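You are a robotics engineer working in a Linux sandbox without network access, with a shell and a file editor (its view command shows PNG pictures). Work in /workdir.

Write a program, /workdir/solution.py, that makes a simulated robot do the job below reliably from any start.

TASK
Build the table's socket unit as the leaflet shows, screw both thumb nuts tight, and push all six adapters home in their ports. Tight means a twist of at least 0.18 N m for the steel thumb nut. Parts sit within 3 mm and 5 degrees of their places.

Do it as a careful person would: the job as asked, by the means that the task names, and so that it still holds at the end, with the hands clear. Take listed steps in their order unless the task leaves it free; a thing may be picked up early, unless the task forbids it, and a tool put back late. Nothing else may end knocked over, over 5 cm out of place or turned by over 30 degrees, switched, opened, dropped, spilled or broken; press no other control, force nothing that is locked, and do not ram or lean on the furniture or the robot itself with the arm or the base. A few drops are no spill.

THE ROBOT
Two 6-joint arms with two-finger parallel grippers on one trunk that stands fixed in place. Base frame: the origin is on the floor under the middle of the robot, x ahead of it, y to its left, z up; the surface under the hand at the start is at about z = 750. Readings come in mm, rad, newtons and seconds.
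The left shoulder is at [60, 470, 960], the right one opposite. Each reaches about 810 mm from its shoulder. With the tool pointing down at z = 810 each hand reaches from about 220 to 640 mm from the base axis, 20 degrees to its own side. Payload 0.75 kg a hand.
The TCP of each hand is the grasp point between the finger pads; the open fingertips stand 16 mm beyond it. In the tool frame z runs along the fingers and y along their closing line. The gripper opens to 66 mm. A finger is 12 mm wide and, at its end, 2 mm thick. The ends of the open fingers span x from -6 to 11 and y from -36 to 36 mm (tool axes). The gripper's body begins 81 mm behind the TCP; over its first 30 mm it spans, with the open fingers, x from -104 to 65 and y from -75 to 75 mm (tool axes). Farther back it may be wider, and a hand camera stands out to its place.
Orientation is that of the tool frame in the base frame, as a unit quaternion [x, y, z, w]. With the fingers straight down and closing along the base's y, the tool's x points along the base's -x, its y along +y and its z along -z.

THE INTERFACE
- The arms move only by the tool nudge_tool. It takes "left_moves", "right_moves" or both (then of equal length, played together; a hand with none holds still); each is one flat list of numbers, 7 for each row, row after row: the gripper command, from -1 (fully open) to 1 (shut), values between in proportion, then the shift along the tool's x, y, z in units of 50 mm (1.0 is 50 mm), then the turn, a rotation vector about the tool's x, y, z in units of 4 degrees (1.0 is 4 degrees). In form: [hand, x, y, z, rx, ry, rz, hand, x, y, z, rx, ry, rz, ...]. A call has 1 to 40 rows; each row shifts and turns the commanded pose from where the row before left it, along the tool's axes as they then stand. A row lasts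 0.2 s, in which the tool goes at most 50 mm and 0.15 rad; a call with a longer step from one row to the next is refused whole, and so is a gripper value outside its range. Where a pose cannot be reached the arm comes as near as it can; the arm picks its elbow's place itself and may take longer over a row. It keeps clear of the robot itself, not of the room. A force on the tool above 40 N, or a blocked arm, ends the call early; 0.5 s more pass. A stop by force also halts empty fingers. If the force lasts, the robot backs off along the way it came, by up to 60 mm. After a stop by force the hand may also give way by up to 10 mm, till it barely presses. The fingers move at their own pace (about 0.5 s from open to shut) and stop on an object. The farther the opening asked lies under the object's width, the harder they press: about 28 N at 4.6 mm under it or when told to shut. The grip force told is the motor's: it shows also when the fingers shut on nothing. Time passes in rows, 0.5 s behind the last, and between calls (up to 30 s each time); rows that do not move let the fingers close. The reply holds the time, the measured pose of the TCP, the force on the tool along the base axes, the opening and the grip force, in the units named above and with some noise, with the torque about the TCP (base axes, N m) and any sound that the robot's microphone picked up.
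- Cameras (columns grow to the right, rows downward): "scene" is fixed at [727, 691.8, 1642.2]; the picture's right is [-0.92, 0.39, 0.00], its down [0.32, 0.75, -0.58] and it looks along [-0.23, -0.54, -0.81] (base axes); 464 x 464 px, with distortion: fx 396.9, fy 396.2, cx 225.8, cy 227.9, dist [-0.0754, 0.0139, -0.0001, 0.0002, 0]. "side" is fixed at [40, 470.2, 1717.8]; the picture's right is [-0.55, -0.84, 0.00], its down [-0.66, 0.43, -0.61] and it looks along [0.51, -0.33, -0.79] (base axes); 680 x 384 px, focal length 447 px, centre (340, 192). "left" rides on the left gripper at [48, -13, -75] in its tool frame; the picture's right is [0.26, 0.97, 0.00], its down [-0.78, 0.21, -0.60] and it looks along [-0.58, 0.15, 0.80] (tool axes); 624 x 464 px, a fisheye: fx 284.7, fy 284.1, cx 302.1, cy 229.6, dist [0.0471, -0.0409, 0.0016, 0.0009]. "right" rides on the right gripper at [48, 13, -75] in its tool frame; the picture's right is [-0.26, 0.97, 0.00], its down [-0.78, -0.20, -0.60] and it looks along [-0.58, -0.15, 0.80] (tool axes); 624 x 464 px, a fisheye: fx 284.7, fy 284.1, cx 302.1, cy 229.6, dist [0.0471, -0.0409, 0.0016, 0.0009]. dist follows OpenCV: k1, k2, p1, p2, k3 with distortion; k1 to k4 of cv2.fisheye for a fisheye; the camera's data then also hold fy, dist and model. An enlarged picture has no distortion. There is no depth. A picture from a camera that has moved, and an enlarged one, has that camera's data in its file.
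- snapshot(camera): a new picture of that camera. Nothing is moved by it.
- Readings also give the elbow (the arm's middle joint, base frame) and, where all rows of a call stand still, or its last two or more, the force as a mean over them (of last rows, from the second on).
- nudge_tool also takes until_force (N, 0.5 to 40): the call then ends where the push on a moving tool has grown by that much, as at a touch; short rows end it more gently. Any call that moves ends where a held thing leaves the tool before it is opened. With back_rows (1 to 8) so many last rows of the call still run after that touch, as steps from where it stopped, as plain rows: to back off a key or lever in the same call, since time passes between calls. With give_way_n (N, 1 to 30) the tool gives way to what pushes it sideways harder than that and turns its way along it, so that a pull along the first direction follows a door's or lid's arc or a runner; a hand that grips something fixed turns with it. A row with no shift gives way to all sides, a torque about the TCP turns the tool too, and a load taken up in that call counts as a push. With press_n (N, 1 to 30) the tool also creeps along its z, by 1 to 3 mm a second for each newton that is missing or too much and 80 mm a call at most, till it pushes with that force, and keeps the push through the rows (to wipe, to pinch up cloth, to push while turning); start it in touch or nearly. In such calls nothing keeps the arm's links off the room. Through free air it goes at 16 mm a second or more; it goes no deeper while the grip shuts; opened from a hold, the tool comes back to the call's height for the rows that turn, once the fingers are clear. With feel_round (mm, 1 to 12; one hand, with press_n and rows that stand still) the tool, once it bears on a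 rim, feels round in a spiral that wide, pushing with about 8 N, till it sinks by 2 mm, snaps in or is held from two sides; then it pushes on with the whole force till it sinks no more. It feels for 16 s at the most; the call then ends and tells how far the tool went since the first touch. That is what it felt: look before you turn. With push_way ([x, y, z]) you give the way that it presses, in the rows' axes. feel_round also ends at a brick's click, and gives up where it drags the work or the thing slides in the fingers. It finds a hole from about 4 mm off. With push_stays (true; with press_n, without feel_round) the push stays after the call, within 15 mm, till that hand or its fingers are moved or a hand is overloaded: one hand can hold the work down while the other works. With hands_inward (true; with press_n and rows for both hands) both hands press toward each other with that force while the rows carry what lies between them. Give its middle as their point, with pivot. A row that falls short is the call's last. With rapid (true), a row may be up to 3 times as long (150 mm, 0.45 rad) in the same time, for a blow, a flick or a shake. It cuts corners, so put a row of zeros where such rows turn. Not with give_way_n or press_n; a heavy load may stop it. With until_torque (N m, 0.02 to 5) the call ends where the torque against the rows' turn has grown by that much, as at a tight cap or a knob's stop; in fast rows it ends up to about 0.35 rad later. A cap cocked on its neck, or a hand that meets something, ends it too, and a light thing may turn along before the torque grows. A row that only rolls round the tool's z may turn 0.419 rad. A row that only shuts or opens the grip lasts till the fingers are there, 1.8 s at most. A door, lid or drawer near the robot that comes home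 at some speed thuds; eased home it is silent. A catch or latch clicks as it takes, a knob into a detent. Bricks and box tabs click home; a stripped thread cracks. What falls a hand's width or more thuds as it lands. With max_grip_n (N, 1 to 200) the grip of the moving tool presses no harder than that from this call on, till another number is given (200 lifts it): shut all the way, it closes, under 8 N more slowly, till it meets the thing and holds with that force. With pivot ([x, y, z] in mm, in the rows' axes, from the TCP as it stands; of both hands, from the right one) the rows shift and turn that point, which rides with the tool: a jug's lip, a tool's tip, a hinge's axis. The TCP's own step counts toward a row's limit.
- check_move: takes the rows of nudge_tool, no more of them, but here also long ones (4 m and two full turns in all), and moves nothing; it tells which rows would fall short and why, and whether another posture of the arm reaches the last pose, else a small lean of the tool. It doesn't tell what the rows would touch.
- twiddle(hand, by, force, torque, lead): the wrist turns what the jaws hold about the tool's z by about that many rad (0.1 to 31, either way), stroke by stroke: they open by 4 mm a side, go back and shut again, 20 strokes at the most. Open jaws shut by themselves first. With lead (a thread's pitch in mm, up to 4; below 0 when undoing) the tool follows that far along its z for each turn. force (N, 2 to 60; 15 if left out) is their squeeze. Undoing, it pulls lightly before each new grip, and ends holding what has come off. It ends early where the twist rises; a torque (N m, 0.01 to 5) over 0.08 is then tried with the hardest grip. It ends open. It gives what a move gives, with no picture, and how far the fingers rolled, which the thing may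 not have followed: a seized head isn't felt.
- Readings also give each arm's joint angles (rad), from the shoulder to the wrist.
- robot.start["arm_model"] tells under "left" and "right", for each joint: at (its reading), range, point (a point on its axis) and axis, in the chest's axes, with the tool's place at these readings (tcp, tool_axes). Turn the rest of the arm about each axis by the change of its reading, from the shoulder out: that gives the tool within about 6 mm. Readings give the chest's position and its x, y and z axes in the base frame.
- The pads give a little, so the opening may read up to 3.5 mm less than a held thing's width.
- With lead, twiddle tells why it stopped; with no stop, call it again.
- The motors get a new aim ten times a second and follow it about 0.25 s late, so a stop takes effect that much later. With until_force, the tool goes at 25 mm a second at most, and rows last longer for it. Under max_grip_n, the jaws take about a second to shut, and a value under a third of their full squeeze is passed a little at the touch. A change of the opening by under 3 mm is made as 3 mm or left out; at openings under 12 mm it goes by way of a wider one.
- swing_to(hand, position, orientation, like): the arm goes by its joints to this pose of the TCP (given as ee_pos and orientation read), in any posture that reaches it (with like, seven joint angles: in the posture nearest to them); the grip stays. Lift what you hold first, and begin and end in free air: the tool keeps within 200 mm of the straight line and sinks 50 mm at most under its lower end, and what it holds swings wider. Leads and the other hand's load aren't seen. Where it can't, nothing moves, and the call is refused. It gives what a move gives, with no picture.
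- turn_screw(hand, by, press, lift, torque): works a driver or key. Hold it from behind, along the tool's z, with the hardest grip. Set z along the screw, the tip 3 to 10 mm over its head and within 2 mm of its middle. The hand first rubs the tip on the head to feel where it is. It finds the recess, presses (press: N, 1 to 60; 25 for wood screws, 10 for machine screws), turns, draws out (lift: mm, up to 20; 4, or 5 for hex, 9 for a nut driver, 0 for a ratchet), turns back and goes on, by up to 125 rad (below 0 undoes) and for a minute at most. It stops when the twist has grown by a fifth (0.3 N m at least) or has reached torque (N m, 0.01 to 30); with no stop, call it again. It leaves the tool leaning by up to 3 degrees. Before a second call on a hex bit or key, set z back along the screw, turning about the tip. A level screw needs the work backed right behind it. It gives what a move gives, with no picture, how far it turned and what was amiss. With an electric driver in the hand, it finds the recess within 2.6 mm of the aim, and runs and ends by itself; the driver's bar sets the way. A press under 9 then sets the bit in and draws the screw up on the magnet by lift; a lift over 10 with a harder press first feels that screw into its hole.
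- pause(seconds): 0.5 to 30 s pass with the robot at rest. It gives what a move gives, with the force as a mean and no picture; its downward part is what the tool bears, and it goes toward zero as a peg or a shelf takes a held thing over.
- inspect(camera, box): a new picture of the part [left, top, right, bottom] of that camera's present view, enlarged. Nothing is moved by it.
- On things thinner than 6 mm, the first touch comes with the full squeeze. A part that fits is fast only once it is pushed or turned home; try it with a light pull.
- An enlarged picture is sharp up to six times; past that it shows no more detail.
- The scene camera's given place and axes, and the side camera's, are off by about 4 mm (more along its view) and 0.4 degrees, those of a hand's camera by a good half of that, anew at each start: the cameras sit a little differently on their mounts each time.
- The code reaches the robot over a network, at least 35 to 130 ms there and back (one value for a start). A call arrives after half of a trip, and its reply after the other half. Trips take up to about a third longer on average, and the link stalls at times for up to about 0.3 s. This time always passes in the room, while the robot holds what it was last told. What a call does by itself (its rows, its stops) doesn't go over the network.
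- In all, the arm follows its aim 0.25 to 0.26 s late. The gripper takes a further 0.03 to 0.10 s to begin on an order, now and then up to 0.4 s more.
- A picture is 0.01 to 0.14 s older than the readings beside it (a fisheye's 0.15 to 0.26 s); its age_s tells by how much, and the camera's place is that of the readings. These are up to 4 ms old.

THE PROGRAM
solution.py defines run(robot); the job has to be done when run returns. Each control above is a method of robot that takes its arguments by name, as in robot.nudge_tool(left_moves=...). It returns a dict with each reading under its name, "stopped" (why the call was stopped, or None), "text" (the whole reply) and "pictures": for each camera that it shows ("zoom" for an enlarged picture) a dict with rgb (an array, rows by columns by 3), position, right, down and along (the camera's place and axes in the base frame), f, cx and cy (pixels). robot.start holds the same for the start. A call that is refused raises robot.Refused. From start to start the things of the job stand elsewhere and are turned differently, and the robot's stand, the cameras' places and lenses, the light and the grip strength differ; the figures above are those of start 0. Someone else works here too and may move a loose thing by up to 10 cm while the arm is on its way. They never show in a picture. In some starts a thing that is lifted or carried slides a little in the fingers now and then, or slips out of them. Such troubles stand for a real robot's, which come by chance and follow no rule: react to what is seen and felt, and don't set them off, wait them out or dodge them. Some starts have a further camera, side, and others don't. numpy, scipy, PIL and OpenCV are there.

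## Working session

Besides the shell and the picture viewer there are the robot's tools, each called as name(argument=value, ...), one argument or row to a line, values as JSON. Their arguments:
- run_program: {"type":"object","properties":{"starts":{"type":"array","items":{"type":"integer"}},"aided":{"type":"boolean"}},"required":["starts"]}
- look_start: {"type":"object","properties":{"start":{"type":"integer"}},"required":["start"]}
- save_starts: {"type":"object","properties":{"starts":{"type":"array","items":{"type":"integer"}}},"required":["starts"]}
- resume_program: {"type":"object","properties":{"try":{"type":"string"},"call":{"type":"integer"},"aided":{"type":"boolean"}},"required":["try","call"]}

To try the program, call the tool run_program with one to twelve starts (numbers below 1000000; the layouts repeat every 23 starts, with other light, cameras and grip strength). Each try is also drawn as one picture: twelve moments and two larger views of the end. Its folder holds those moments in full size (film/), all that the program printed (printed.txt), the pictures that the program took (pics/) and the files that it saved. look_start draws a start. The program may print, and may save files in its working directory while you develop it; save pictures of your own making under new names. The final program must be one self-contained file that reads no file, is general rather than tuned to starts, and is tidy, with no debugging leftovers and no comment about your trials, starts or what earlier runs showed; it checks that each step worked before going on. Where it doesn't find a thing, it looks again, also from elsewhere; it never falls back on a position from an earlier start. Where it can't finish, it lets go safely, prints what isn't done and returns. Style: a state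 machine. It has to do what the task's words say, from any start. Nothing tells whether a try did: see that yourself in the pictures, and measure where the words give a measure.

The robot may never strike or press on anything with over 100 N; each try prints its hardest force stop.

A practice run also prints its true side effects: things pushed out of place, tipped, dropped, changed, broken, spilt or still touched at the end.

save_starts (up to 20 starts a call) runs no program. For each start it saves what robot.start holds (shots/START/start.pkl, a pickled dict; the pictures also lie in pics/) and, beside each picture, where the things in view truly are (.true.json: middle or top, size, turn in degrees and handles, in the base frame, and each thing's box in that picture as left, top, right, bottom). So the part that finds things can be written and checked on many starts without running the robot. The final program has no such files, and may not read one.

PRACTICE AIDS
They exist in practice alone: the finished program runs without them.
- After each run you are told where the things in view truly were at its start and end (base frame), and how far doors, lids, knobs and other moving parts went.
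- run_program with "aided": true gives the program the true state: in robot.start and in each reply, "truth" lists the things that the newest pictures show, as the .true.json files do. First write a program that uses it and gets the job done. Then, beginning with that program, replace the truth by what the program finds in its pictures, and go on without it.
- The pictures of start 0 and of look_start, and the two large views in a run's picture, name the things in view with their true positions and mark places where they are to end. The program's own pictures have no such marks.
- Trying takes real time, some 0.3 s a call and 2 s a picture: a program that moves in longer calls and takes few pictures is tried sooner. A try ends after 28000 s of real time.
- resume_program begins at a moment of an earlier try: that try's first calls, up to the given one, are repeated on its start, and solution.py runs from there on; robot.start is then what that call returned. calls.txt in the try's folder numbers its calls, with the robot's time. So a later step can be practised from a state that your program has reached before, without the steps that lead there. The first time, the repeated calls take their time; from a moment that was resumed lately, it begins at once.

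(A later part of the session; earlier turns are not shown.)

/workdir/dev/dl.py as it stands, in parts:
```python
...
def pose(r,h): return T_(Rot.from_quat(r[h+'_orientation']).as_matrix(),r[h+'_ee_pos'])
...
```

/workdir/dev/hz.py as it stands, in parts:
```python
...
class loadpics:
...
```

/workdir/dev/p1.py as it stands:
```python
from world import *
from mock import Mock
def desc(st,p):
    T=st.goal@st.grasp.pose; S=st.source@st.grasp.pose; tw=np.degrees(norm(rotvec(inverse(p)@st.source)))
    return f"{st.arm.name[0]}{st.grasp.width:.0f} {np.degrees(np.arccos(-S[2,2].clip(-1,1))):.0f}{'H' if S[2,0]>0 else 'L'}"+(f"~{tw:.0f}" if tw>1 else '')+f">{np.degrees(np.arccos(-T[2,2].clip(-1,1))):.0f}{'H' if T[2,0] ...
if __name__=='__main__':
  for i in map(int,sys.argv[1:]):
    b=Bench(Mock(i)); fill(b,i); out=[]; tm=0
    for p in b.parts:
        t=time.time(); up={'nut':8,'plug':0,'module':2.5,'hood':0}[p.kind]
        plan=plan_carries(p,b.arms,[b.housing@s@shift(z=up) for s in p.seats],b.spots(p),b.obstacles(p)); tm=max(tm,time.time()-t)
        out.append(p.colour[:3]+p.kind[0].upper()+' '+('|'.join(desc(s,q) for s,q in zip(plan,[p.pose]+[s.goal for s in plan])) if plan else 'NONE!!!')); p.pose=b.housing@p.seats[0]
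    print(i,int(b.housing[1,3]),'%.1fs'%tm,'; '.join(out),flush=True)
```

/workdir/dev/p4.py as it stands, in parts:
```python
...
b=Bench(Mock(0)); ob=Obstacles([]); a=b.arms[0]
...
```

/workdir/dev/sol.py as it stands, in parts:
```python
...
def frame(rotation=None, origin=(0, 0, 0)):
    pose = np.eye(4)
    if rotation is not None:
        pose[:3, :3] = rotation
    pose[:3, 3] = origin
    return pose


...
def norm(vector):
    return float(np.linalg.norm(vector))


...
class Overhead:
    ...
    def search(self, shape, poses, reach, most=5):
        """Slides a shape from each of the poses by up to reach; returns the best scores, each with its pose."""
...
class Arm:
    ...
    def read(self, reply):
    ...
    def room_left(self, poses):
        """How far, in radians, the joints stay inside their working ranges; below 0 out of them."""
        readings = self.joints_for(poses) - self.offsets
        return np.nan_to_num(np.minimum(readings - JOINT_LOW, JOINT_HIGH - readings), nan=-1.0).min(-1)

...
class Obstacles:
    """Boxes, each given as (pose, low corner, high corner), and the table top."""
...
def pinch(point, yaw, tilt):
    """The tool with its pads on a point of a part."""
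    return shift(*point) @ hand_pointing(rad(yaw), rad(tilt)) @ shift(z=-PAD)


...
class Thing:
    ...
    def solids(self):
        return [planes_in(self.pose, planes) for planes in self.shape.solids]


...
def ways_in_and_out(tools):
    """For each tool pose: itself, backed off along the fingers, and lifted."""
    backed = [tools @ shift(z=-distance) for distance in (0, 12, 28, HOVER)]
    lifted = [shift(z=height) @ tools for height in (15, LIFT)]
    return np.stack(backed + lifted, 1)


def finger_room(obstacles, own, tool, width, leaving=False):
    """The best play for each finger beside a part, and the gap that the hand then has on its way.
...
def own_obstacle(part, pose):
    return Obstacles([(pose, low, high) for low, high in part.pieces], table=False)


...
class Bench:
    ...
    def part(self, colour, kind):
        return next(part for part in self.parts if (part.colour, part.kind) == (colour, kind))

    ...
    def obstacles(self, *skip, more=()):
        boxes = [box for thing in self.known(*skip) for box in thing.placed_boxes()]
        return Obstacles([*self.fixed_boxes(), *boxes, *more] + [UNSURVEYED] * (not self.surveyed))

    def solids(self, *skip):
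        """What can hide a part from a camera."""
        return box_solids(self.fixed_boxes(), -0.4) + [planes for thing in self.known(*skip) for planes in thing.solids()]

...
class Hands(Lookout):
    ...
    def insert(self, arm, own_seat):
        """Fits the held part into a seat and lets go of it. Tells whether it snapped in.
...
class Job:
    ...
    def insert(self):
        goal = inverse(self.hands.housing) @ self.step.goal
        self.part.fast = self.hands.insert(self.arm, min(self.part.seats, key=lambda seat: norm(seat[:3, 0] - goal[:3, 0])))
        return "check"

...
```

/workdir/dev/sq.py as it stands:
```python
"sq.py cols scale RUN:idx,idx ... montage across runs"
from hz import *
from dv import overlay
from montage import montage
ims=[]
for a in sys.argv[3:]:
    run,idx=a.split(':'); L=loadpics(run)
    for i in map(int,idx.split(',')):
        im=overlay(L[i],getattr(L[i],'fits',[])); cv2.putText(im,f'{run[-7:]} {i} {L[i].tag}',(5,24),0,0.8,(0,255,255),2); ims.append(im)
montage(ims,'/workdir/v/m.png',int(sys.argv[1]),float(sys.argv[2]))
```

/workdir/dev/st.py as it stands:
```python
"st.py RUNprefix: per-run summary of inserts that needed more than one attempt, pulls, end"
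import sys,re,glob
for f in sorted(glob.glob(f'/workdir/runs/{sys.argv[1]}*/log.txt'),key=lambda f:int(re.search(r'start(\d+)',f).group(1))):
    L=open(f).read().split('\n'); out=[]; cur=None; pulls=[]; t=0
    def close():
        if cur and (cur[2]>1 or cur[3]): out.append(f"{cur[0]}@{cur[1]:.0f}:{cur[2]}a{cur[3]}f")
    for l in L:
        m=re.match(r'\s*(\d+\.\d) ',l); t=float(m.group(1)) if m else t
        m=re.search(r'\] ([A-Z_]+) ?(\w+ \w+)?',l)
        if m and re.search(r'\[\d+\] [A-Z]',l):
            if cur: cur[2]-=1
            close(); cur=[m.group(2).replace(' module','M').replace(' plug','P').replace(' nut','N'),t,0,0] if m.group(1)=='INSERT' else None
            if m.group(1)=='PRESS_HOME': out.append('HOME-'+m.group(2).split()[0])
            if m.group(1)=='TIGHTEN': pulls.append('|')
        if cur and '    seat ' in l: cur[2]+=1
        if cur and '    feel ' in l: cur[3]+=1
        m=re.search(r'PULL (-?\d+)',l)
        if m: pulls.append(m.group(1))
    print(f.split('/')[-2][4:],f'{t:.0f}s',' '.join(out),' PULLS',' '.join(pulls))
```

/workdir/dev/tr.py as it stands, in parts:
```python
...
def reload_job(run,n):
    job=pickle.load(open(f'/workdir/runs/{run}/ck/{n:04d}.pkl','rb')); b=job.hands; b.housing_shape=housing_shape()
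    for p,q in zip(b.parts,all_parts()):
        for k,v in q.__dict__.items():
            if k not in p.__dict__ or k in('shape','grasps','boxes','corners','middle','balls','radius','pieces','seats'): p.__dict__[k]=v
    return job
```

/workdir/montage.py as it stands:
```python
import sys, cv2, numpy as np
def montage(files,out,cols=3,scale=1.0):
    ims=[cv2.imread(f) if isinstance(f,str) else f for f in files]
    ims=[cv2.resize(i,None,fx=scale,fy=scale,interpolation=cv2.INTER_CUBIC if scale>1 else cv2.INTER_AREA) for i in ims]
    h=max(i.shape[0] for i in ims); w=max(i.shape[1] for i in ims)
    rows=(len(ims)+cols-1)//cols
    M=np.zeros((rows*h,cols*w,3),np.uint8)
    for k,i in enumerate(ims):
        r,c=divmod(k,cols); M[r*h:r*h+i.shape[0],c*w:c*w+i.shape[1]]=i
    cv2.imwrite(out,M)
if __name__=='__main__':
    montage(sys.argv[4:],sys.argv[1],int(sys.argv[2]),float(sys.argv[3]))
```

```bash
cd /workdir && python3 dev/lg.py 030_start99 590 672 -housing -crept; python3 dev/lg.py 030_start99 1060 1260 -housing -crept -stroke -view | head -50; grep '^R \|^trays' runs/030_start99/log.txt
```

```text
== 030_start99
591.8 #146 grey hood sup 0.89 n 620 moved [-0.5 0.1 1.1] [-0.3 -0.4 -0.1] T[610 0 760] y-91 t0
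596.9 shut 8.6 29.2
599.6 #147 load sup 0.96 n 564 change [0.6 0 -0.3] r[1.1 0.6 0.5] w 8.4 T[608 0 798] y-92 t18
599.6 [416] LAY_DOWN grey hood left w9 29H>29H to [320 -75]
604.4 #148 load sup 0.96 n 588 change [0.2 0.1 -0.1] r[-1.3 -1.7 -0.4] w 8.6 T[313 -72 793] y-90 t3
608.2 press 4 at [319 -76 750] F [-4 9 13]
612.7 [424] TAKE grey hood left w59 30L>30L to [521 0]
620 #149 grey hood sup 0.85 n 392 moved [0.3 -0.1 0.3] [0.2 0.9 -0.1] T[315 -76 760] y-90 t0
625.1 shut 58.5 29
627.9 #150 load sup 0.90 n 340 change [-0.1 0.3 -0.1] r[-0.3 -0.1 0.2] w 58.5 T[314 -76 801] y-89 t0
627.9 [433] INSERT grey hood left w59 30L>30L to [521 0]
631.6 #151 load sup 0.88 n 339 change [0 0 0.1] r[-0.1 0.0 0.0] w 58.5 T[519 2 831] y-90 t1
634.1 #152 load sup 0.89 n 338 change [0 0 0] r[0.1 0 -0.0] w 58.5 T[516 -1 819] y-90 t0
634.1 seat rel [1 0.2 36.1] r[-0.1 0 -0.2]
641.3 press 3 rel [-0.4 -0.8 15.8] r[-0.1 0.2 -0.0] F [-3 2 2]
643.1 press 4 rel [-0.4 -0.9 9.8] r[-0.1 0.1 -0.0] F [1 -1 4]
644.9 press 4 rel [-0.6 -1.1 3.5] r[-0.1 0.1 -0.0] F [2 -1 4]
646.6 press 4 rel [-0.6 -1.1 0] r[-0.2 0.0 -0.0] F [-14 11 7]
648.4 press 4 rel [0 -0.1 0.1] r[-0.0 0.0 0.0] F [-17 12 6]
648.4 #154 load sup 0.79 n 155 change [0.4 -0.4 -0.2] r[-0.6 -0.0 0.4] w 58.5 T[515 0 783] y-90 t0
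648.4 seat rel [-0.4 -0.3 0.1] r[0.7 -0.0 -0.1]
653.1 [454] CHECK grey hood
660.2 near grey hood
660.2 #157 grey hood sup 0.71 n 587 moved [-7.0 1.3 4.9] [0.9 2.2 0.3] T[516 -1 783] y-90 t0
660.2 #157 height None T[516 -1 783] y-90 t0
660.2 NOT IN PLACE grey hood
660.2 #158 grey hood sup 0.73 n 537 moved [-5.0 -0.5 4.6] [0.9 2.2 0.5] T[516 -1 783] y-90 t0
660.2 TROUBLE the grey hood isn't in its place
660.2 [459] RECOVER grey hood
660.2 [459] TAKE grey hood right w59 36L>35L to [523 0]
665.2 #159 grey hood sup 0.83 n 224 moved [2.9 2.9 -4.8] [-0.9 -1.4 -0.3] T[516 -1 783] y-90 t0
670.9 shut 58.3 29.2
== 030_start99
1064.2 PULL 6 friction 7
1069.3 shut 24.2 28.5
1070.3 ! nudge_tool stop: the torque grew by the amount asked; the commanded pose is now the measured one
1075 shut 24.2 28.7
1078.5 PULL 26 friction 7
1083.2 shut 24.2 28.8
1086.7 PULL 25 friction 7
1092 [665] CHECK right nut
1092 #179 height -0.3 T[515 -143 801] y58 t0
1092 TROUBLE no way was found to handle the left nut
1092 [667] RECOVER left nut
1092 [667] FIND left nut
1097.5 #181 left nut sup 0.75 n 86 moved [0.8 0.8 -2.6] [0.2 0.6 -0.4] T[725 -273 758] y92 t0
1097.5 identify steel [731.9 -274.0] -> ['left nut']
1100.1 near left nut
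1100.1 #182 left nut sup 0.73 n 88 moved [0.2 0.3 -2.2] [0.2 0 -2.1] T[725 -273 758] y92 t0
1100.1 #182 left nut sup 0.48 n 73 moved [-0.6 0.6 3.2] [0.2 0.1 3.4] T[725 -273 758] y92 t0
1100.1 identify steel [732.7 -272.6] -> []
1104.9 #184 left nut sup 0.71 n 88 moved [-2.0 -1.2 0.7] [-0.1 0.2 -0.7] T[725 -273 758] y92 t0
1104.9 #184 left nut sup 0.54 n 78 moved [-2.1 -0.6 4.8] [-0.3 0.1 0.3] T[725 -273 758] y92 t0
1104.9 identify steel [734.6 -270.2] -> []
1104.9 #185 left nut sup 0.00 n 0 moved [0 0 0] [0 0 0] T[555 -345 795] y-90 t0
1104.9 #185 left nut sup 0.00 n 0 moved [0 0 0] [0 0 0] T[555 -345 795] y-90 t0
1104.9 identify steel [495.7 -350.8] -> []
1108.7 #187 left nut sup 0.79 n 91 moved [-1.5 0.4 0.6] [0.1 0.2 -1.2] T[725 -273 758] y92 t0
1108.7 identify steel [734.4 -273.9] -> ['left nut']
1111.4 near left nut
1111.4 #188 left nut sup 0.74 n 93 moved [0.8 0.9 -0.3] [0.3 0.4 -1.9] T[725 -273 758] y92 t0
1111.4 #188 left nut sup 0.54 n 73 moved [0.0 0.5 5.6] [0.2 0 -1] T[725 -273 758] y92 t0
1111.4 identify steel [733.7 -273.4] -> []
1116.4 #190 left nut sup 0.72 n 90 moved [-2.3 -1.7 1.0] [0.1 0.3 0] T[725 -273 758] y92 t0
1116.4 #190 left nut sup 0.57 n 78 moved [-3.3 -2.2 7.1] [-0.2 0.1 1.1] T[725 -273 758] y92 t0
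1116.4 identify steel [734.5 -269.7] -> []
1116.4 #191 left nut sup 0.00 n 0 moved [0 0 0] [0 0 0] T[555 -345 795] y-90 t0
1116.4 #191 left nut sup 0.00 n 0 moved [0 0 0] [0 0 0] T[555 -345 795] y-90 t0
1116.4 identify steel [495.4 -350.8] -> []
1120.1 #193 left nut sup 0.79 n 90 moved [-1.1 0.0 0.6] [0 0.2 -1] T[725 -273 758] y92 t0
1120.1 identify steel [734.0 -273.5] -> ['left nut']
1122.7 near left nut
1122.7 #194 left nut sup 0.75 n 91 moved [0.8 0.2 -0.8] [0.4 0.4 0.8] T[725 -273 758] y92 t0
1122.7 identify steel [733.8 -273.4] -> ['left nut']
1122.7 TROUBLE no way was found to handle the left nut
1122.7 [690] RECOVER left nut
1122.7 [690] FIND left nut
1128.3 #196 left nut sup 0.72 n 92 moved [-2.0 -1.5 2.2] [0 0.2 0.7] T[725 -273 758] y92 t0
1128.3 #196 left nut sup 0.54 n 76 moved [-2.5 -2 7.7] [-0.1 0.2 0.8] T[725 -273 758] y92 t0
1128.3 identify steel [733.6 -270.4] -> []
1128.3 #197 left nut sup 0.00 n 0 moved [0 0 0] [0 0 0] T[555 -345 795] y-90 t0
1128.3 #197 left nut sup 0.00 n 0 moved [0 0 0] [0 0 0] T[555 -345 795] y-90 t0
R shift [ 5.9 -1.5 -1.1] odd:
trays ['[429.4 346.9 750. ] r[ -0.    -0.   -90.81]', '[ 504.3 -257.6  750. ] r[  0.     0.   -89.37]'] housing [520.4  -0.7 750. ] r[ -0.     0.   -90.25]Exception ignored on flushing sys.stdout:
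BrokenPipeError: [Errno 32] Broken pipe
```

```bash
cd /workdir && python3 dev/lg.py 030_start97 610 720 -housing -crept;  python3 dev/lg.py 030_start103 1495 1740 -housing -crept -'press [36]' -went
```

```text
== 030_start97
611.2 #130 grey hood sup 0.91 n 436 moved [-2.8 3.7 -0.1] [-0.1 0.2 0.6] T[283 112 760] y-89 t0
616.9 shut 58.4 32.7
619.8 #131 load sup 0.92 n 392 change [1.2 0.4 -0.6] r[0.2 -0.0 -0.3] w 58.4 T[280 110 799] y-89 t1
619.8 [401] INSERT grey hood right w59 30L>30L to [520 -4]
623.5 #132 load sup 0.89 n 388 change [-0.1 0 0] r[-0.2 -0.0 0.0] w 58.4 T[517 0 830] y-90 t0
626.3 #133 load sup 0.87 n 388 change [0 0 0] r[-0.0 0.0 0.0] w 58.4 T[514 2 818] y-90 t1
626.3 seat rel [0 -0.9 34.9] r[0.1 -0.1 0.2]
633.5 press 3 rel [0.5 -1.4 20.9] r[-0.2 0.0 0.2] F [2 1 8]
636.5 ! went [1.6 -0.3 -19.8] | stop: it sank and bears again or is held from two sides; the
636.5 feel rel [0.6 0 1.1] r[-0.2 0.3 0.1] F [-1 -2 7]
639.2 press 4 rel [0.7 -0.1 1] r[-0.1 0.3 0.0] F [-12 -10 7]
639.2 #135 load sup 0.82 n 230 change [-0.1 0.2 0.1] r[0.9 0.9 -0.3] w 58.4 T[515 1 784] y-90 t1
639.2 seat rel [0.8 -0.1 1] r[0.8 -0.6 -0.0]
644.5 [421] CHECK grey hood
646.8 near grey hood
646.8 #138 grey hood sup 0.71 n 754 moved [-0.7 -0.4 1.3] [-0.5 1 -0.2] T[515 -1 785] y-90 t4
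646.8 #138 height None T[515 -1 785] y-90 t4
646.8 NOT IN PLACE grey hood
646.8 #139 grey hood sup 0.79 n 674 moved [-0.6 -0.9 4.4] [0.7 -2.3 0.3] T[515 -1 785] y-90 t4
646.8 TROUBLE the grey hood isn't in its place
646.8 [425] RECOVER grey hood
646.8 [425] TAKE grey hood ASIDE white plug right w42 3L>50L to [277 -310]
650.7 #140 white plug sup 0.62 n 177 moved [3.4 -2.6 -5.4] [0.6 -0.2 0.4] T[561 -178 763] y-177 t82
656.4 shut 41.6 32.8
659.2 #141 load sup 0.56 n 156 change [0.3 -0.5 -2.1] r[0.0 -2.6 -0.2] w 41.6 T[560 -180 800] y-178 t83
659.2 #142 load sup 0.70 n 103 change [-0.7 -0.1 1.1] r[-0.1 -0.7 0.1] w 41.6 T[560 -180 801] y-178 t83
659.2 [435] LAY_DOWN grey hood ASIDE white plug right w42 90L>47L to [277 -310]
665.5 #143 load sup 0.61 n 158 change [1 0.1 -1.7] r[-0.4 0.5 0.1] w 41.6 T[282 -301 797] y122 t87
670.2 press 4 at [280 -316 761] F [-3 -9 21]
675.1 [443] TAKE grey hood right w59 31L>30L to [520 -4]
682.9 #144 grey hood sup 0.60 n 332 moved [-3.2 -1.8 5.1] [2.2 1.1 -1.1] T[516 0 794] y-90 t6
688.8 shut 58.4 33
691.7 #145 load sup 0.93 n 393 change [3.6 0.6 9.5] r[-0.6 2.8 -0.5] w 58.4 T[513 0 823] y-90 t1
691.7 [452] LAY_DOWN grey hood right w59 33L>33L to [295 100]
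695.9 #146 load sup 0.94 n 387 change [2.6 0 4.4] r[0.8 0.8 0.3] w 58.4 T[290 107 804] y-90 t1
699.9 press 4 at [294 100 749] F [-4 -9 15]
704.6 [460] TAKE grey hood right w59 30L>30L to [520 -4]
706.9 #147 grey hood sup 0.91 n 425 moved [0.1 1.4 -0.4] [-0.4 0 0] T[289 105 760] y-90 t0
712.5 shut 58.4 32.8
715.4 #148 load sup 0.92 n 387 change [0.5 0.4 -0.5] r[0.0 -0.4 0.2] w 58.4 T[289 106 801] y-90 t0
715.4 [469] INSERT grey hood right w59 30L>30L to [520 -4]
719.1 #149 load sup 0.88 n 387 change [-0.1 0 0] r[-0.2 -0.0 0.0] w 58.4 T[516 0 830] y-90 t0
== 030_start103
1495.3 [902] CHECK blue plug
1495.3 #208 blue plug sup 0.64 n 80 moved [-0.0 -0.0 0.0] [0 0 0] T[515 -18 816] y-90 t0
1495.3 #208 height -0.1 T[515 -18 816] y-90 t0
1495.3 [904] TAKE green plug right w11 20L>20L to [520 -49]
1498.3 #209 green plug sup 0.67 n 99 moved [0.5 0.4 0.7] [1.1 -0.2 -1.2] T[545 -327 795] y-84 t0
1503.1 shut 10 33.3
1505.8 #210 load sup 0.70 n 61 change [0.2 0.4 1.8] r[0.6 1.1 -0.3] w 10 T[543 -328 841] y-85 t1
1505.8 [913] INSERT green plug right w11 21L>21L to [520 -49]
1508.6 #211 load sup 0.70 n 47 change [-1.7 -0.3 0.2] r[1.7 -4.2 1.1] w 9.7 T[515 -49 872] y-90 t0
1511.8 #212 load sup 0.63 n 56 change [0.6 -0.2 -0.2] r[-0.4 0.7 0.1] w 9.7 T[514 -51 841] y-89 t4
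1511.8 seat rel [-1 1.3 19.2] r[0.8 1.0 -0.0]
1522 press 9 rel [-0.8 1.3 7.3] r[0.2 0.1 0.3] F [-8 -7 14]
1538.8 feel rel [-1.2 1.5 6] r[0.0 0.3 -0.9] F [4 2 11]
1543.7 #214 load sup 0.64 n 53 change [-0.3 -0.1 -0.6] r[-0.3 0.4 0.1] w 9.7 T[513 -50 843] y-89 t4
1543.7 seat rel [0.1 2.8 20.9] r[0.7 0.7 0.1]
1554.2 press 9 rel [-0.6 -0.8 6.8] r[0.1 -0.3 -0.3] F [1 1 14]
1571 feel rel [-2.4 0.9 6.4] r[0.4 -0.3 -0.4] F [2 2 11]
1575.7 #216 load sup 0.64 n 55 change [-0.5 0 -0.5] r[0.5 2.3 0.0] w 9.7 T[515 -51 843] y-89 t6
1575.7 seat rel [-1.1 -0.7 21.5] r[-0.3 2.4 -0.4]
1586.4 press 9 rel [-0.7 0.4 7.6] r[0.4 -0.2 -0.4] F [-9 -7 15]
1603.1 feel rel [-1.1 0.7 6.5] r[0.1 0.2 -1.1] F [2 1 11]
1607.8 #218 load sup 0.63 n 52 change [-0.6 -0.2 0.1] r[-0.5 -0.3 -0.0] w 9.7 T[516 -51 847] y-89 t4
1607.8 seat rel [0.8 -0.8 24.7] r[0.2 -0.4 0.2]
1618.7 press 9 rel [0.7 0 6.5] r[-0.1 -0.2 0.0] F [12 9 17]
1635.4 feel rel [-0.4 1 6.2] r[-0.2 -0.3 -0.5] F [4 2 11]
1640.3 #220 load sup 0.55 n 52 change [0 0.1 -0.8] r[-0.0 2.1 0.0] w 9.7 T[513 -54 839] y-89 t6
1640.3 #221 load sup 0.69 n 52 change [1.1 0.3 -1] r[-0.2 1.0 0.3] w 9.7 T[513 -54 839] y-89 t6
1640.3 seat rel [-4.9 2.4 17] r[0.4 3.7 -0.4]
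1651.5 press 9 rel [0.4 -1.1 7.2] r[-0.2 -0.5 -0.1] F [-7 -5 13]
1668.3 feel rel [0.1 -0.7 6.7] r[0.0 -0.3 -0.2] F [2 2 11]
1673.1 #223 load sup 0.64 n 51 change [-0.9 0 0.3] r[-0.2 2.1 -0.2] w 9.7 T[514 -50 846] y-89 t5
1673.1 seat rel [0.8 0.9 23.6] r[-0.1 2.0 0.5]
1684 press 9 rel [-0.6 -1.7 7.3] r[-0.0 -0.2 -0.2] F [-12 -8 11]
1700.8 feel rel [-1.9 -0.1 7.3] r[-0.2 -0.8 -0.9] F [1 1 11]
1705.2 #225 load sup 0.68 n 53 change [0.1 0 -0.3] r[-0.0 1.1 0.0] w 9.7 T[517 -51 848] y-89 t3
1705.2 seat rel [-0.2 -2.1 25.9] r[-0.5 0.8 0.0]
1715.2 press 9 rel [-0.2 -0.1 7.2] r[0.2 -0.4 -0.5] F [-8 -6 15]
1732 feel rel [-1.2 1 7.3] r[-0.1 -0.6 -0.5] F [2 1 11]
1732 TROUBLE the green plug doesn't go in
1732 [1012] RECOVER green plug
1734.3 #227 load sup 0.65 n 52 change [0.1 0.1 -0.8] r[-0.1 1.8 -0.0] w 9.7 T[514 -53 850] y-90 t4
1734.3 [1015] INSERT green plug right w11 29L>29L to [519 -49]
1737.4 #228 load sup 0.63 n 49 change [-0.5 -0.1 0.7] r[-0.2 0.1 0.1] w 9.7 T[515 -51 869] y-89 t3
```

```bash
cd /workdir/dev && cat p2.py; ls ../runs/030_start99/ck | tr '\n' ' ' | tail -c 200; python3 p2.py 030_start99 667 left nut 2>&1 | tail -20; cat ../src/50_room.py
```

```text
"why no plan: p2.py run ck colour kind"
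from tr import *
from p1 import desc
job=reload_job(sys.argv[1],int(sys.argv[2])); b=job.hands; p=b.part(sys.argv[3],sys.argv[4])
print('H',fp(b.housing)); print(p.name,fp(p.pose))
for q in b.lying(): print('  ',q.name,q.pose[:3,3].round(),q.in_housing is not None,end=';')
ob=b.obstacles(p)
def show(tag,pose,seated=False,true=None):
    for a in b.arms:
        s=Stance(a,p.grasps,pose,ob,own_obstacle(p,pose if true is None else true),seated); n=np.isfinite(s.costs).sum(); ok=np.nonzero(np.isfinite(s.costs))[0]
        gaps=[finger_room(ob,s.own,s.tools[i],p.grasps[i].width,seated)[1] for i in ok]
        print(tag,a.name,n,[(p.grasps[i].width,round(np.degrees(np.arccos(-s.tools[i,2,2]))),round(g,1)) for i,g in zip(ok,gaps)][:12])
print()
for pose,c in twisted_poses(p): show('pick %.1f'%c,pose,true=p.pose)
for s in p.seats: show('seat',moved(b.housing@s,(0,0,planning_height(p))),True)
l 0389.pkl 0406.pkl 0424.pkl 0433.pkl 0459.pkl 0468.pkl 0495.pkl 0505.pkl 0526.pkl 0667.pkl 0690.pkl 0708.pkl 0726.pkl 0735.pkl 0744.pkl 0753.pkl 0762.pkl 0764.pkl 0769.pkl 0774.pkl 0776.pkl 0778.pkl H [521.   -1.2 750. ] r[ -0.01   0.01 -90.54]
Traceback (most recent call last):
  File "/workdir/dev/p2.py", line 5, in <module>
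    print('H',fp(b.housing)); print(p.name,fp(p.pose))
                                           ~~^^^^^^^^
  File "/workdir/dev/hz.py", line 6, in fp
    def fp(T): return f"{T[:3,3].round(1)} r{np.degrees(rotvec(T)).round(2)}"
                         ~^^^^^^
TypeError: 'NoneType' object is not subscriptable
# ---------------------------------------------------------------- keeping clear of things

def grid(low, high, step):
    axes = [np.linspace(a, b, int(np.ceil(abs(b - a) / step)) + 1) for a, b in zip(low, high)]
    return np.array(list(itertools.product(*axes)))


def balls_filling(low, high, radius):
    """Rows (x, y, z, radius) of balls that line a box from inside."""
    low, high = np.add(low, 0.8 * radius), np.subtract(high, 0.8 * radius)
    points = grid(low, np.maximum(low, high), 1.3 * radius)
    points = points[(np.isclose(points, low) | np.isclose(points, np.maximum(low, high))).any(1)]
    return np.c_[points, np.full(len(points), radius)]


def finger_balls():
    """One finger, its y counted outward from half the opening."""
    levels = [16, -39, -50, -60, -81]
    outline = np.array([(-5.5, 6.5, 0, 2.5), (-20, 19, 3, 20), (-24, 28, 5.5, 23), (-25, 29, 6, 23), (-19, 19, 7, 23)])
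    balls = []
    for z in (15, 12, 9, 6, 2, -2, -7, -12, -18, -25, -33, -42, -52, -63, -74):
        x0, x1, y0, y1 = (np.interp(-z, -np.array(levels), column) for column in outline.T)
        radius = (y1 - y0) / 2
        for x in np.linspace(x0 + radius, x1 - radius, int(np.ceil((x1 - x0) / max(1.5 * radius, 3.5)))):
            balls.append((x, (y0 + y1) / 2, z, radius))
    return np.array(balls)


FINGER_BALLS = finger_balls()
BODY_BALLS = np.concatenate([
    balls_filling((-28, -75, -105), (28, 75, -81), 10), balls_filling((43, -26, -98), (66, 26, -69), 8),
    balls_filling((-116, -32, -138), (-62, 32, -83), 12), balls_filling((-70, -30, -150), (50, 30, -95), 20),
    balls_filling((-45, -50, -235), (45, 50, -105), 28)])


def hand_balls(opening):
    finger = FINGER_BALLS + (0, opening / 2, 0, 0)
    return np.concatenate([finger, finger * (1, -1, 1, 1), BODY_BALLS])


def box_balls(pose, low, high, radius=3.0):
    balls = balls_filling(low, high, min(radius, 0.5 * np.subtract(high, low).min()))
    return np.c_[apply(pose, balls[:, :3]), balls[:, 3]]


class Obstacles:
    """Boxes, each given as (pose, low corner, high corner), and the table top."""

    def __init__(self, boxes, table=True):
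        self.table = table
        self.halves = [np.subtract(high, low) / 2 for _, low, high in boxes]
        self.inward = [inverse(pose @ shift(*np.add(low, high) / 2)) for pose, low, high in boxes]

    def gaps(self, poses, balls, enough=30.0):
        """For each pose, the least gap between the balls that ride with it and any obstacle, up to enough."""
        poses = np.reshape(poses, (-1, 4, 4))
        points = balls[:, :3] @ poses[:, :3, :3].transpose(0, 2, 1) + poses[:, None, :3, 3]
        radii = np.broadcast_to(balls[:, 3], points.shape[:2])
        lowest = points[..., 2] - radii
        gaps = np.minimum(lowest.min(1) - TABLE_Z, enough) if self.table else np.full(len(poses), enough)
        owner = np.broadcast_to(np.arange(len(poses))[:, None], radii.shape).ravel()
        points, radii, lowest = points.reshape(-1, 3), radii.ravel(), lowest.ravel()
        for inward, half in zip(self.inward, self.halves):
            top = inverse(inward)[2, 3] + np.abs(inward[:3, 2]) @ half
            near = np.nonzero(lowest < top + enough)[0]
            beyond = np.abs(apply(inward, points[near])) - half
            close = beyond.max(1) < enough + radii[near]
            beyond, near = beyond[close], near[close]
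            distance = np.linalg.norm(np.maximum(beyond, 0), axis=1) + np.minimum(beyond.max(1), 0)
            np.minimum.at(gaps, owner[near], distance - radii[near])
        return gaps


def route(arm, start, goal, obstacles, balls, margin=14.0):
    """Joint angles to pass through from start to goal, keeping the balls clear of the obstacles; or None."""
    end_gaps = obstacles.gaps([arm.pose_at(start), arm.pose_at(goal)], balls)

    def clear(a, b):
        count = int(np.abs(b - a) @ (30, 30, 25, 10, 12, 8)) + 3
        poses = np.array([arm.pose_at(a + (b - a) * part) for part in np.linspace(0, 1, count)])
        need = np.full(count, margin)
        for end, gap in zip((start, goal), end_gaps):
            away = np.linalg.norm(poses[:, :3, 3] - arm.pose_at(end)[:3, 3], axis=1)
            need = np.minimum(need, gap - 1 + 0.1 * away)
        return (obstacles.gaps(poses, balls) >= need).all()

    def raised(joints, amount):
        return np.maximum(joints - amount * np.array([0, 1.0, -0.35, 0, -0.5, 0]), JOINT_LOW)

    def drawn_in(joints):
        return np.r_[joints[0], 0.0, 1.55, 0.0, 1.45, joints[5]]

    ways = [[]]
    for amount in (0.1, 0.2, 0.35):
        ways += [[raised((start + goal) / 2, amount)], [raised(start, amount), raised(goal, amount)]]
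    for amount in (0.1, 0.25):
        ways.append([raised(start, amount), drawn_in(start), drawn_in(goal), raised(goal, amount)])
    for way in ways:
        stops = [start, *way, goal]
        if all(clear(a, b) for a, b in zip(stops, stops[1:])):
            return stops
    return None


VIEW_TURNS = np.array([hand_pointing(rad(yaw), rad(tilt)) @ turn(X, rad(lean))
                       for yaw in range(0, 360, 15) for tilt in range(-55, 46, 10) for lean in (-20, 0, 20)])


def viewpoints(arm, target, distance, upward=0.15):
    """Tool poses within reach from which the camera has the target a little above its middle."""
    cameras = VIEW_TURNS @ arm.mount
    ways = unit(cameras[:, :3, 2] - upward * cameras[:, :3, 1])
    cameras[:, :3, 3] = target - distance * ways
    poses = cameras @ inverse(arm.mount)
    keep = arm.room_left(poses) > 0.05
    return poses[keep], ways[keep]


def effort(start, joints):
    """About how many seconds it takes to go from the joint angles start to others."""
    return np.linalg.norm((joints - start) * (2.6, 2.4, 1.9, 1.4, 1.4, 1.4), axis=-1)


def first_clear(poses, costs, obstacles, balls, margin):
    """The number of the cheapest pose that keeps the margin, or None."""
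    order = np.argsort(costs)
    order = order[np.isfinite(costs[order])]
    for first in range(0, len(order), 12):
        batch = order[first:first + 12]
        good = batch[obstacles.gaps(poses[batch], balls, margin + 1) >= margin]
        if len(good):
            return good[0]
    return None
```

View /workdir/runs/030_start99/film/00_0s.png

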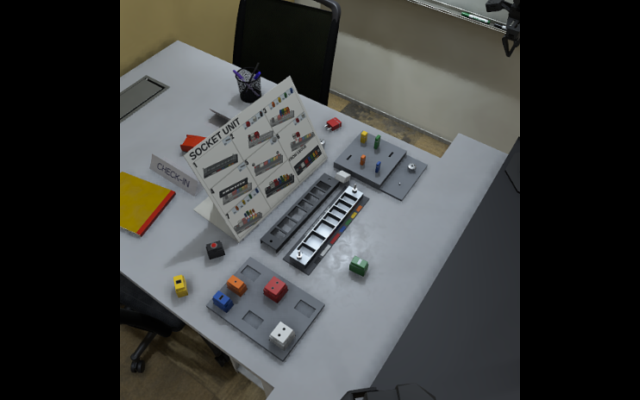

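```bash
cd /workdir/dev && python3 p2.py 030_start99 526 left nut 2>&1 | cut -c1-420 | head -7; cat > /tmp/q.py <<'EOF'
import sys; sys.path.insert(0,'/workdir/dev')
from tr import *
job=reload_job('030_start99',526); b=job.hands; p=b.part('left','nut'); a=b.arms[1]
print('offsets',np.degrees(a.offsets).round(2)); print(p.centre, norm((p.centre-a.shoulder)[:2]))
for yaw in (0,15,30,45):
  for tilt in (40,45,50,55,60,65):
    for flip in (0,180):
      T=frame(np.eye(3),p.pose[:3,3])@pinch((0,0,11),yaw+flip,tilt*(1 if flip==0 else -1))
      r=a.room_left(ways_in_and_out(T[None])).min()
      if r>-0.03: print(yaw,tilt,flip,'room %.3f'%r,'gap',np.round(finger_room(b.obstacles(p),own_obstacle(p,p.pose),T,26),1),'table only',np.round(finger_room(Obstacles([]),own_obstacle(p,p.pose),T,26),1))
EOF
python3 /tmp/q.py; cat p4.py
```

```text
H [520.9  -0.7 750. ] r[ -0.01   0.01 -90.37]
left nut [ 729.9 -275.   750.2] r[-0.42  0.44 -1.53]
   black module [522. 110. 758.] True;   white module [521.  70. 758.] True;   red module [521.  21. 758.] True;   blue module [521. -19. 758.] True;   green module [521. -50. 758.] True;   yellow module [520. -81. 758.] True;   orange module [ 520. -111.  758.] True;   grey hood [521.  -1. 772.] True;   right nut [ 520. -144.  797.] True;   left nut [ 730. -275.  750.] False;   white plug [ 276. -310.  761.] False; 
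pick 0.0 left 0 []
pick 0.0 right 8 [(26.0, 50, np.float64(-11.5)), (26.0, 49, np.float64(-13.8)), (26.0, 49, np.float64(-9.8)), (26.0, 50, np.float64(-24.1)), (26.0, 50, np.float64(-24.2)), (26.0, 49, np.float64(-24.2)), (26.0, 49, np.float64(-24.2)), (26.0, 50, np.float64(-11.6))]
seat left 97 [(26.0, 0, np.float64(10.6)), (26.0, 10, np.float64(9.8)), (26.0, 30, np.float64(8.6)), (26.0, 50, np.float64(8.3)), (26.0, 0, np.float64(10.2)), (26.0, 10, np.float64(9.8)), (26.0, 30, np.float64(8.6)), (26.0, 50, np.float64(8.3)), (26.0, 0, 7.0), (26.0, 10, 7.0), (26.0, 30, np.float64(7.3)), (26.0, 50, np.float64(7.7))]
seat right 0 []
offsets [ 0.44  0.14 -0.06 -1.49 -1.28  0.94]
[ 729.99 -274.92  758.15] 697.8158173484928
0 40 0 room 0.106 gap [11.   2.5] table only [11.   2.5]
0 40 180 room 0.106 gap [ 11.  -15.4] table only [11.   3.1]
0 45 0 room 0.135 gap [11.  -3.1] table only [11.   2.5]
0 45 180 room 0.135 gap [ 11.  -20.5] table only [11.  -3.5]
0 50 0 room 0.149 gap [ 11.  -12.1] table only [11.   2.5]
0 50 180 room 0.149 gap [ 11.  -24.2] table only [ 11.  -16.4]
0 55 0 room 0.147 gap [ 11.  -19.3] table only [11.   2.5]
0 55 180 room 0.147 gap [ 11.  -29.2] table only [ 11.  -29.2]
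0 60 0 room 0.138 gap [ 11.  -20.2] table only [11.  -5.8]
0 60 180 room 0.138 gap [ 11.  -41.7] table only [ 11.  -41.7]
15 40 0 room 0.136 gap [11.   2.5] table only [11.   2.5]
15 45 0 room 0.036 gap [11.  -3.1] table only [11.   2.5]
30 40 0 room 0.114 gap [11.  -3.5] table only [11.   2.5]
30 40 180 room 0.114 gap [ 11.  -17.5] table only [11.   3.1]
30 45 0 room 0.143 gap [ 11.  -10.2] table only [11.   2.5]
30 45 180 room 0.143 gap [ 11.  -20.5] table only [11.  -3.5]
30 50 0 room 0.108 gap [ 11.  -14.1] table only [11.   2.5]
30 50 180 room 0.108 gap [ 11.  -25.5] table only [ 11.  -16.4]
30 55 0 room 0.101 gap [ 11.  -20.8] table only [11.   2.5]
30 55 180 room 0.101 gap [ 11.  -29.2] table only [ 11.  -29.2]
45 40 0 room 0.033 gap [11.   1.7] table only [11.   2.5]
45 40 180 room 0.033 gap [ 11.  -15.1] table only [11.   3.1]
45 45 0 room 0.066 gap [11.  -5.7] table only [11.   2.5]
45 45 180 room 0.066 gap [ 11.  -20.5] table only [11.  -3.5]
45 50 0 room 0.082 gap [11.  -7.7] table only [11.   2.5]
45 50 180 room 0.082 gap [ 11.  -24.2] table only [ 11.  -16.4]
45 55 0 room 0.086 gap [ 11.  -19.1] table only [11.   2.5]
45 55 180 room 0.086 gap [ 11.  -29.2] table only [ 11.  -29.2]
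45 60 0 room 0.078 gap [ 11.  -29.1] table only [11.  -5.8]
45 60 180 room 0.078 gap [ 11.  -41.7] table only [ 11.  -41.7]
45 65 0 room 0.060 gap [ 11.  -31.6] table only [ 11.  -14.8]
45 65 180 room 0.060 gap [ 11.  -53.9] table only [ 11.  -53.9]
"max radius at which a lone part can be picked"
from tr import *
from mock import Mock
b=Bench(Mock(0)); ob=Obstacles([]); a=b.arms[0]
def ok(p,r,yaw,face):
    p.pose=p.resting(face,60+r,470,rad(yaw))
    for pose,c in twisted_poses(p):
        s=Stance(a,p.grasps,pose,ob,own_obstacle(p,p.pose))
        for i in np.argsort(s.costs):
            if not np.isfinite(s.costs[i]): break
            s.check(i)
            if np.isfinite(s.costs[i]): return True
    return False
for n,face in(('white module',UPRIGHT),('green module',UPRIGHT),('white plug',ON_FRONT),('blue plug',ON_FRONT),('left nut',UPRIGHT)):
    p=b.part(*n.split()); out=[]
    for yaw in range(0,91,15):
        r=790
        while r>500 and not ok(p,r,yaw,face): r-=10
        out.append(r)
    print(n,out)
```

```bash
cd /workdir/dev && cat h4.py; python3 sq.py 2 1.0 030_start99:157 030_start97:138
```

```text
"height_in_seat on CHECK pictures (positives) and on the pictures of the check before (negatives)"
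from tr import *
import re
pos={}; neg={}
for d in sorted(glob.glob(f'/workdir/runs/{sys.argv[1]}*')):
    run=d.split('/')[-1]; lines=open(d+'/log.txt').read().split('\n'); L=loadpics(run); n=0
    cks=sorted(int(os.path.basename(f)[:4]) for f in glob.glob(d+'/ck/*.pkl')); cur=None
    for l in lines:
        m=re.search(r'\[(\d+)\] ([A-Z_]+) ?(.*)',l)
        if m: n=int(m.group(1)); state=m.group(2)
        m=re.search(r'#(\d+) (\w+ \w+) sup ([\d.]+) n (\d+).*TRUE [a-z ]+\[([^\]]*)\] y(\S+) t(\S+)',l)
        if not m or state not in('CHECK','REVIEW'): continue
        i=int(m.group(1)); P=L[i]; c=min([c for c in cks if c>n]+[cks[-1]])
        job=reload_job(run,c); b=job.hands; part=b.part(*m.group(2).split()); H=L[i-1].fits[0][1] if L[i-1].fits else b.housing
        seat=H@part.seats[0]; most=entry_height(part) if part.kind in('nut','plug') else 0
        sups=[]; f0=sol.fit_shape
        def spyfit(*a,**k): f=f0(*a,**k); sups.append(f.support); return f
        sol.fit_shape=spyfit; h=b.height_in_seat(P,part,seat,most); k=int(most//3)+1
        tz=float(m.group(5).split(',')[2]); home={'module':779,'hood':783,'nut':801}.get(part.kind) or {'white':811.5,'red':811.5,'blue':815.5,'green':820.5,'yellow':813.5,'orange':811}[part.colour]
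        pos.setdefault(part.tone if part.tone not in HUES else part.kind,[]).append(max(sups[:k]))
        if h is None or abs(h-(tz-home))>2.5 or max(sups[:k])<0.62: print(run[-2:],i,part.name,'h',h and round(h,1),'true',tz-home,'t',m.group(7),'seated %.2f free %.2f'%(max(sups[:k]),max(sups[k:]+[0])))
        nx=b.parts[b.parts.index(part)+1] if part is not b.parts[-1] else None
        if nx is not None and nx.in_housing is None and state=='CHECK' and nx.kind!='hood':
            sups.clear(); most=entry_height(nx) if nx.kind in('nut','plug') else 0; h=b.height_in_seat(L[i-1],nx,H@nx.seats[0],most); neg.setdefault(nx.tone if nx.tone not in HUES else nx.kind,[]).append(max(sups))
            if h is not None: print('   FALSE',run[-2:],i-1,nx.name,round(h,1),'%.2f'%max(sups))
        sol.fit_shape=f0
for D in(pos,neg): print({k:(len(v),np.percentile(v,[0,10,50,90,100]).round(2).tolist()) for k,v in D.items()})
```

View /workdir/v/m.png

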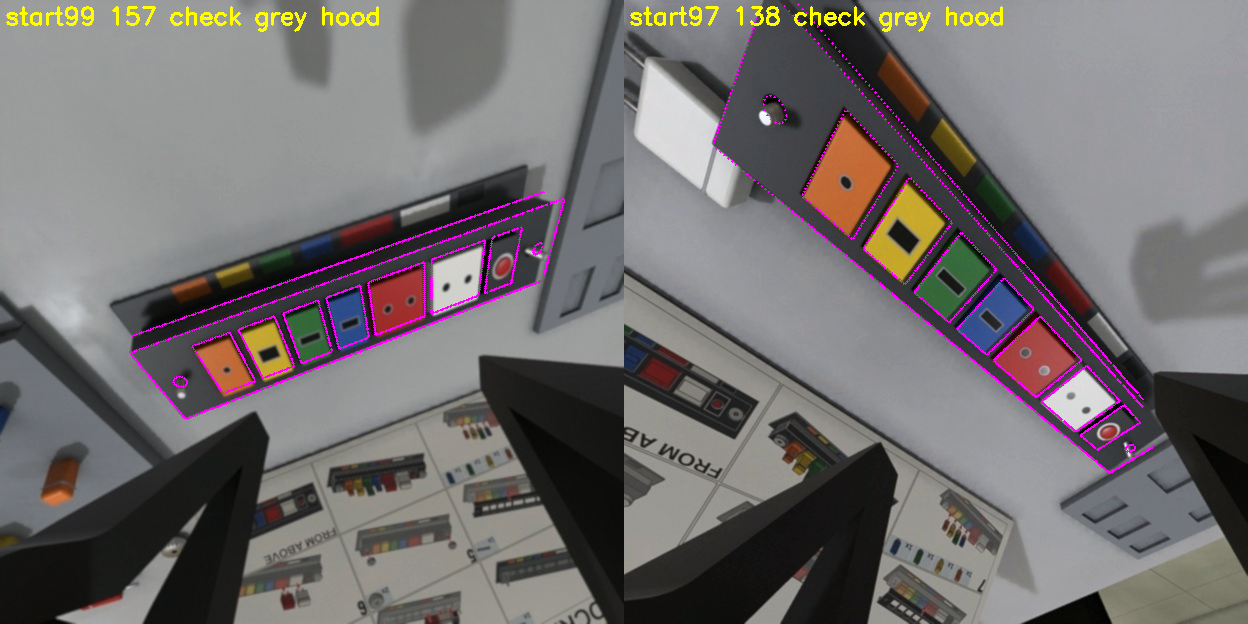

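```bash
cd /workdir
cat > dev/l1.py <<'EOF'
"cache of in-hand picture sequences: l1.py RUNprefix..."
from tr import *
import re
for pre in sys.argv[1:]:
  for d in sorted(glob.glob(f'/workdir/runs/{pre}*')):
    run=d.split('/')[-1]; lines=open(d+'/log.txt').read().split('\n'); L=loadpics(run); n=0; seqs=[]
    cks=sorted(int(os.path.basename(f)[:4]) for f in glob.glob(d+'/ck/*.pkl')); cur=None; snapped=False
    sh=np.array([float(x) for x in re.search(r'R shift \[([^\]]*)\]','\n'.join(lines)).group(1).split()])
    for l in lines:
        m=re.search(r'\[(\d+)\] ([A-Z_]+) ?(.*)',l)
        if m:
            n=int(m.group(1)); state=m.group(2)
            if state=='TAKE': seqs.append(dict(run=run,items=[],desc=m.group(3))); snapped=False
        snapped|='snap' in l
        m=re.search(r'#(\d+) load sup ([\d.]+) n (\d+).*TRUE [a-z ]+\[([^\]]*)\] y(\S+) t(\S+)',l)
        if not m or len(seqs[-1]['items'])>18: continue
        i=int(m.group(1)); P=L.L[i]; c=max(c for c in cks if c<=n)
        if c!=cur: job=reload_job(run,c); cur=c
        b=job.hands; part=next(p for p in b.parts if p.name==P.fits[0][0])
        for a in b.arms: a.load=None
        H=L.L[i+1].fits[0][1] if i+1<len(L) and L.L[i+1].fits and L.L[i+1].fits[0][0]=='housing' else None
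        seqs[-1]['name']=part.name
        seqs[-1]['items'].append(dict(i=i,P=P,solids=b.solids(part),true=np.array([float(x) for x in m.group(4).split(',')])+sh,yaw=float(m.group(5)),tilt=float(m.group(6)),old=P.fits[0][1],sup=float(m.group(2)),H=H,snapped=snapped,state=state))
    os.makedirs('/tmp/seq',exist_ok=True); pickle.dump([s for s in seqs if s['items']],open(f'/tmp/seq/{run}.pkl','wb')); print(run,len(seqs))
EOF
cd dev && python3 l1.py 030_ 026_ 2>&1 | tr '\n' ' '; du -sh /tmp/seq
```

```text
030_start100 20 030_start101 25 030_start102 20 030_start103 23 030_start92 24 030_start93 22 030_start94 20 030_start95 22 030_start96 23 030_start97 24 030_start98 22 030_start99 16 026_start81 22 026_start82 6 026_start83 7 026_start84 3 026_start85 18 026_start86 23 026_start87 14 026_start88 16 026_start89 17 026_start90 13 026_start91 8 110M	/tmp/seq
```

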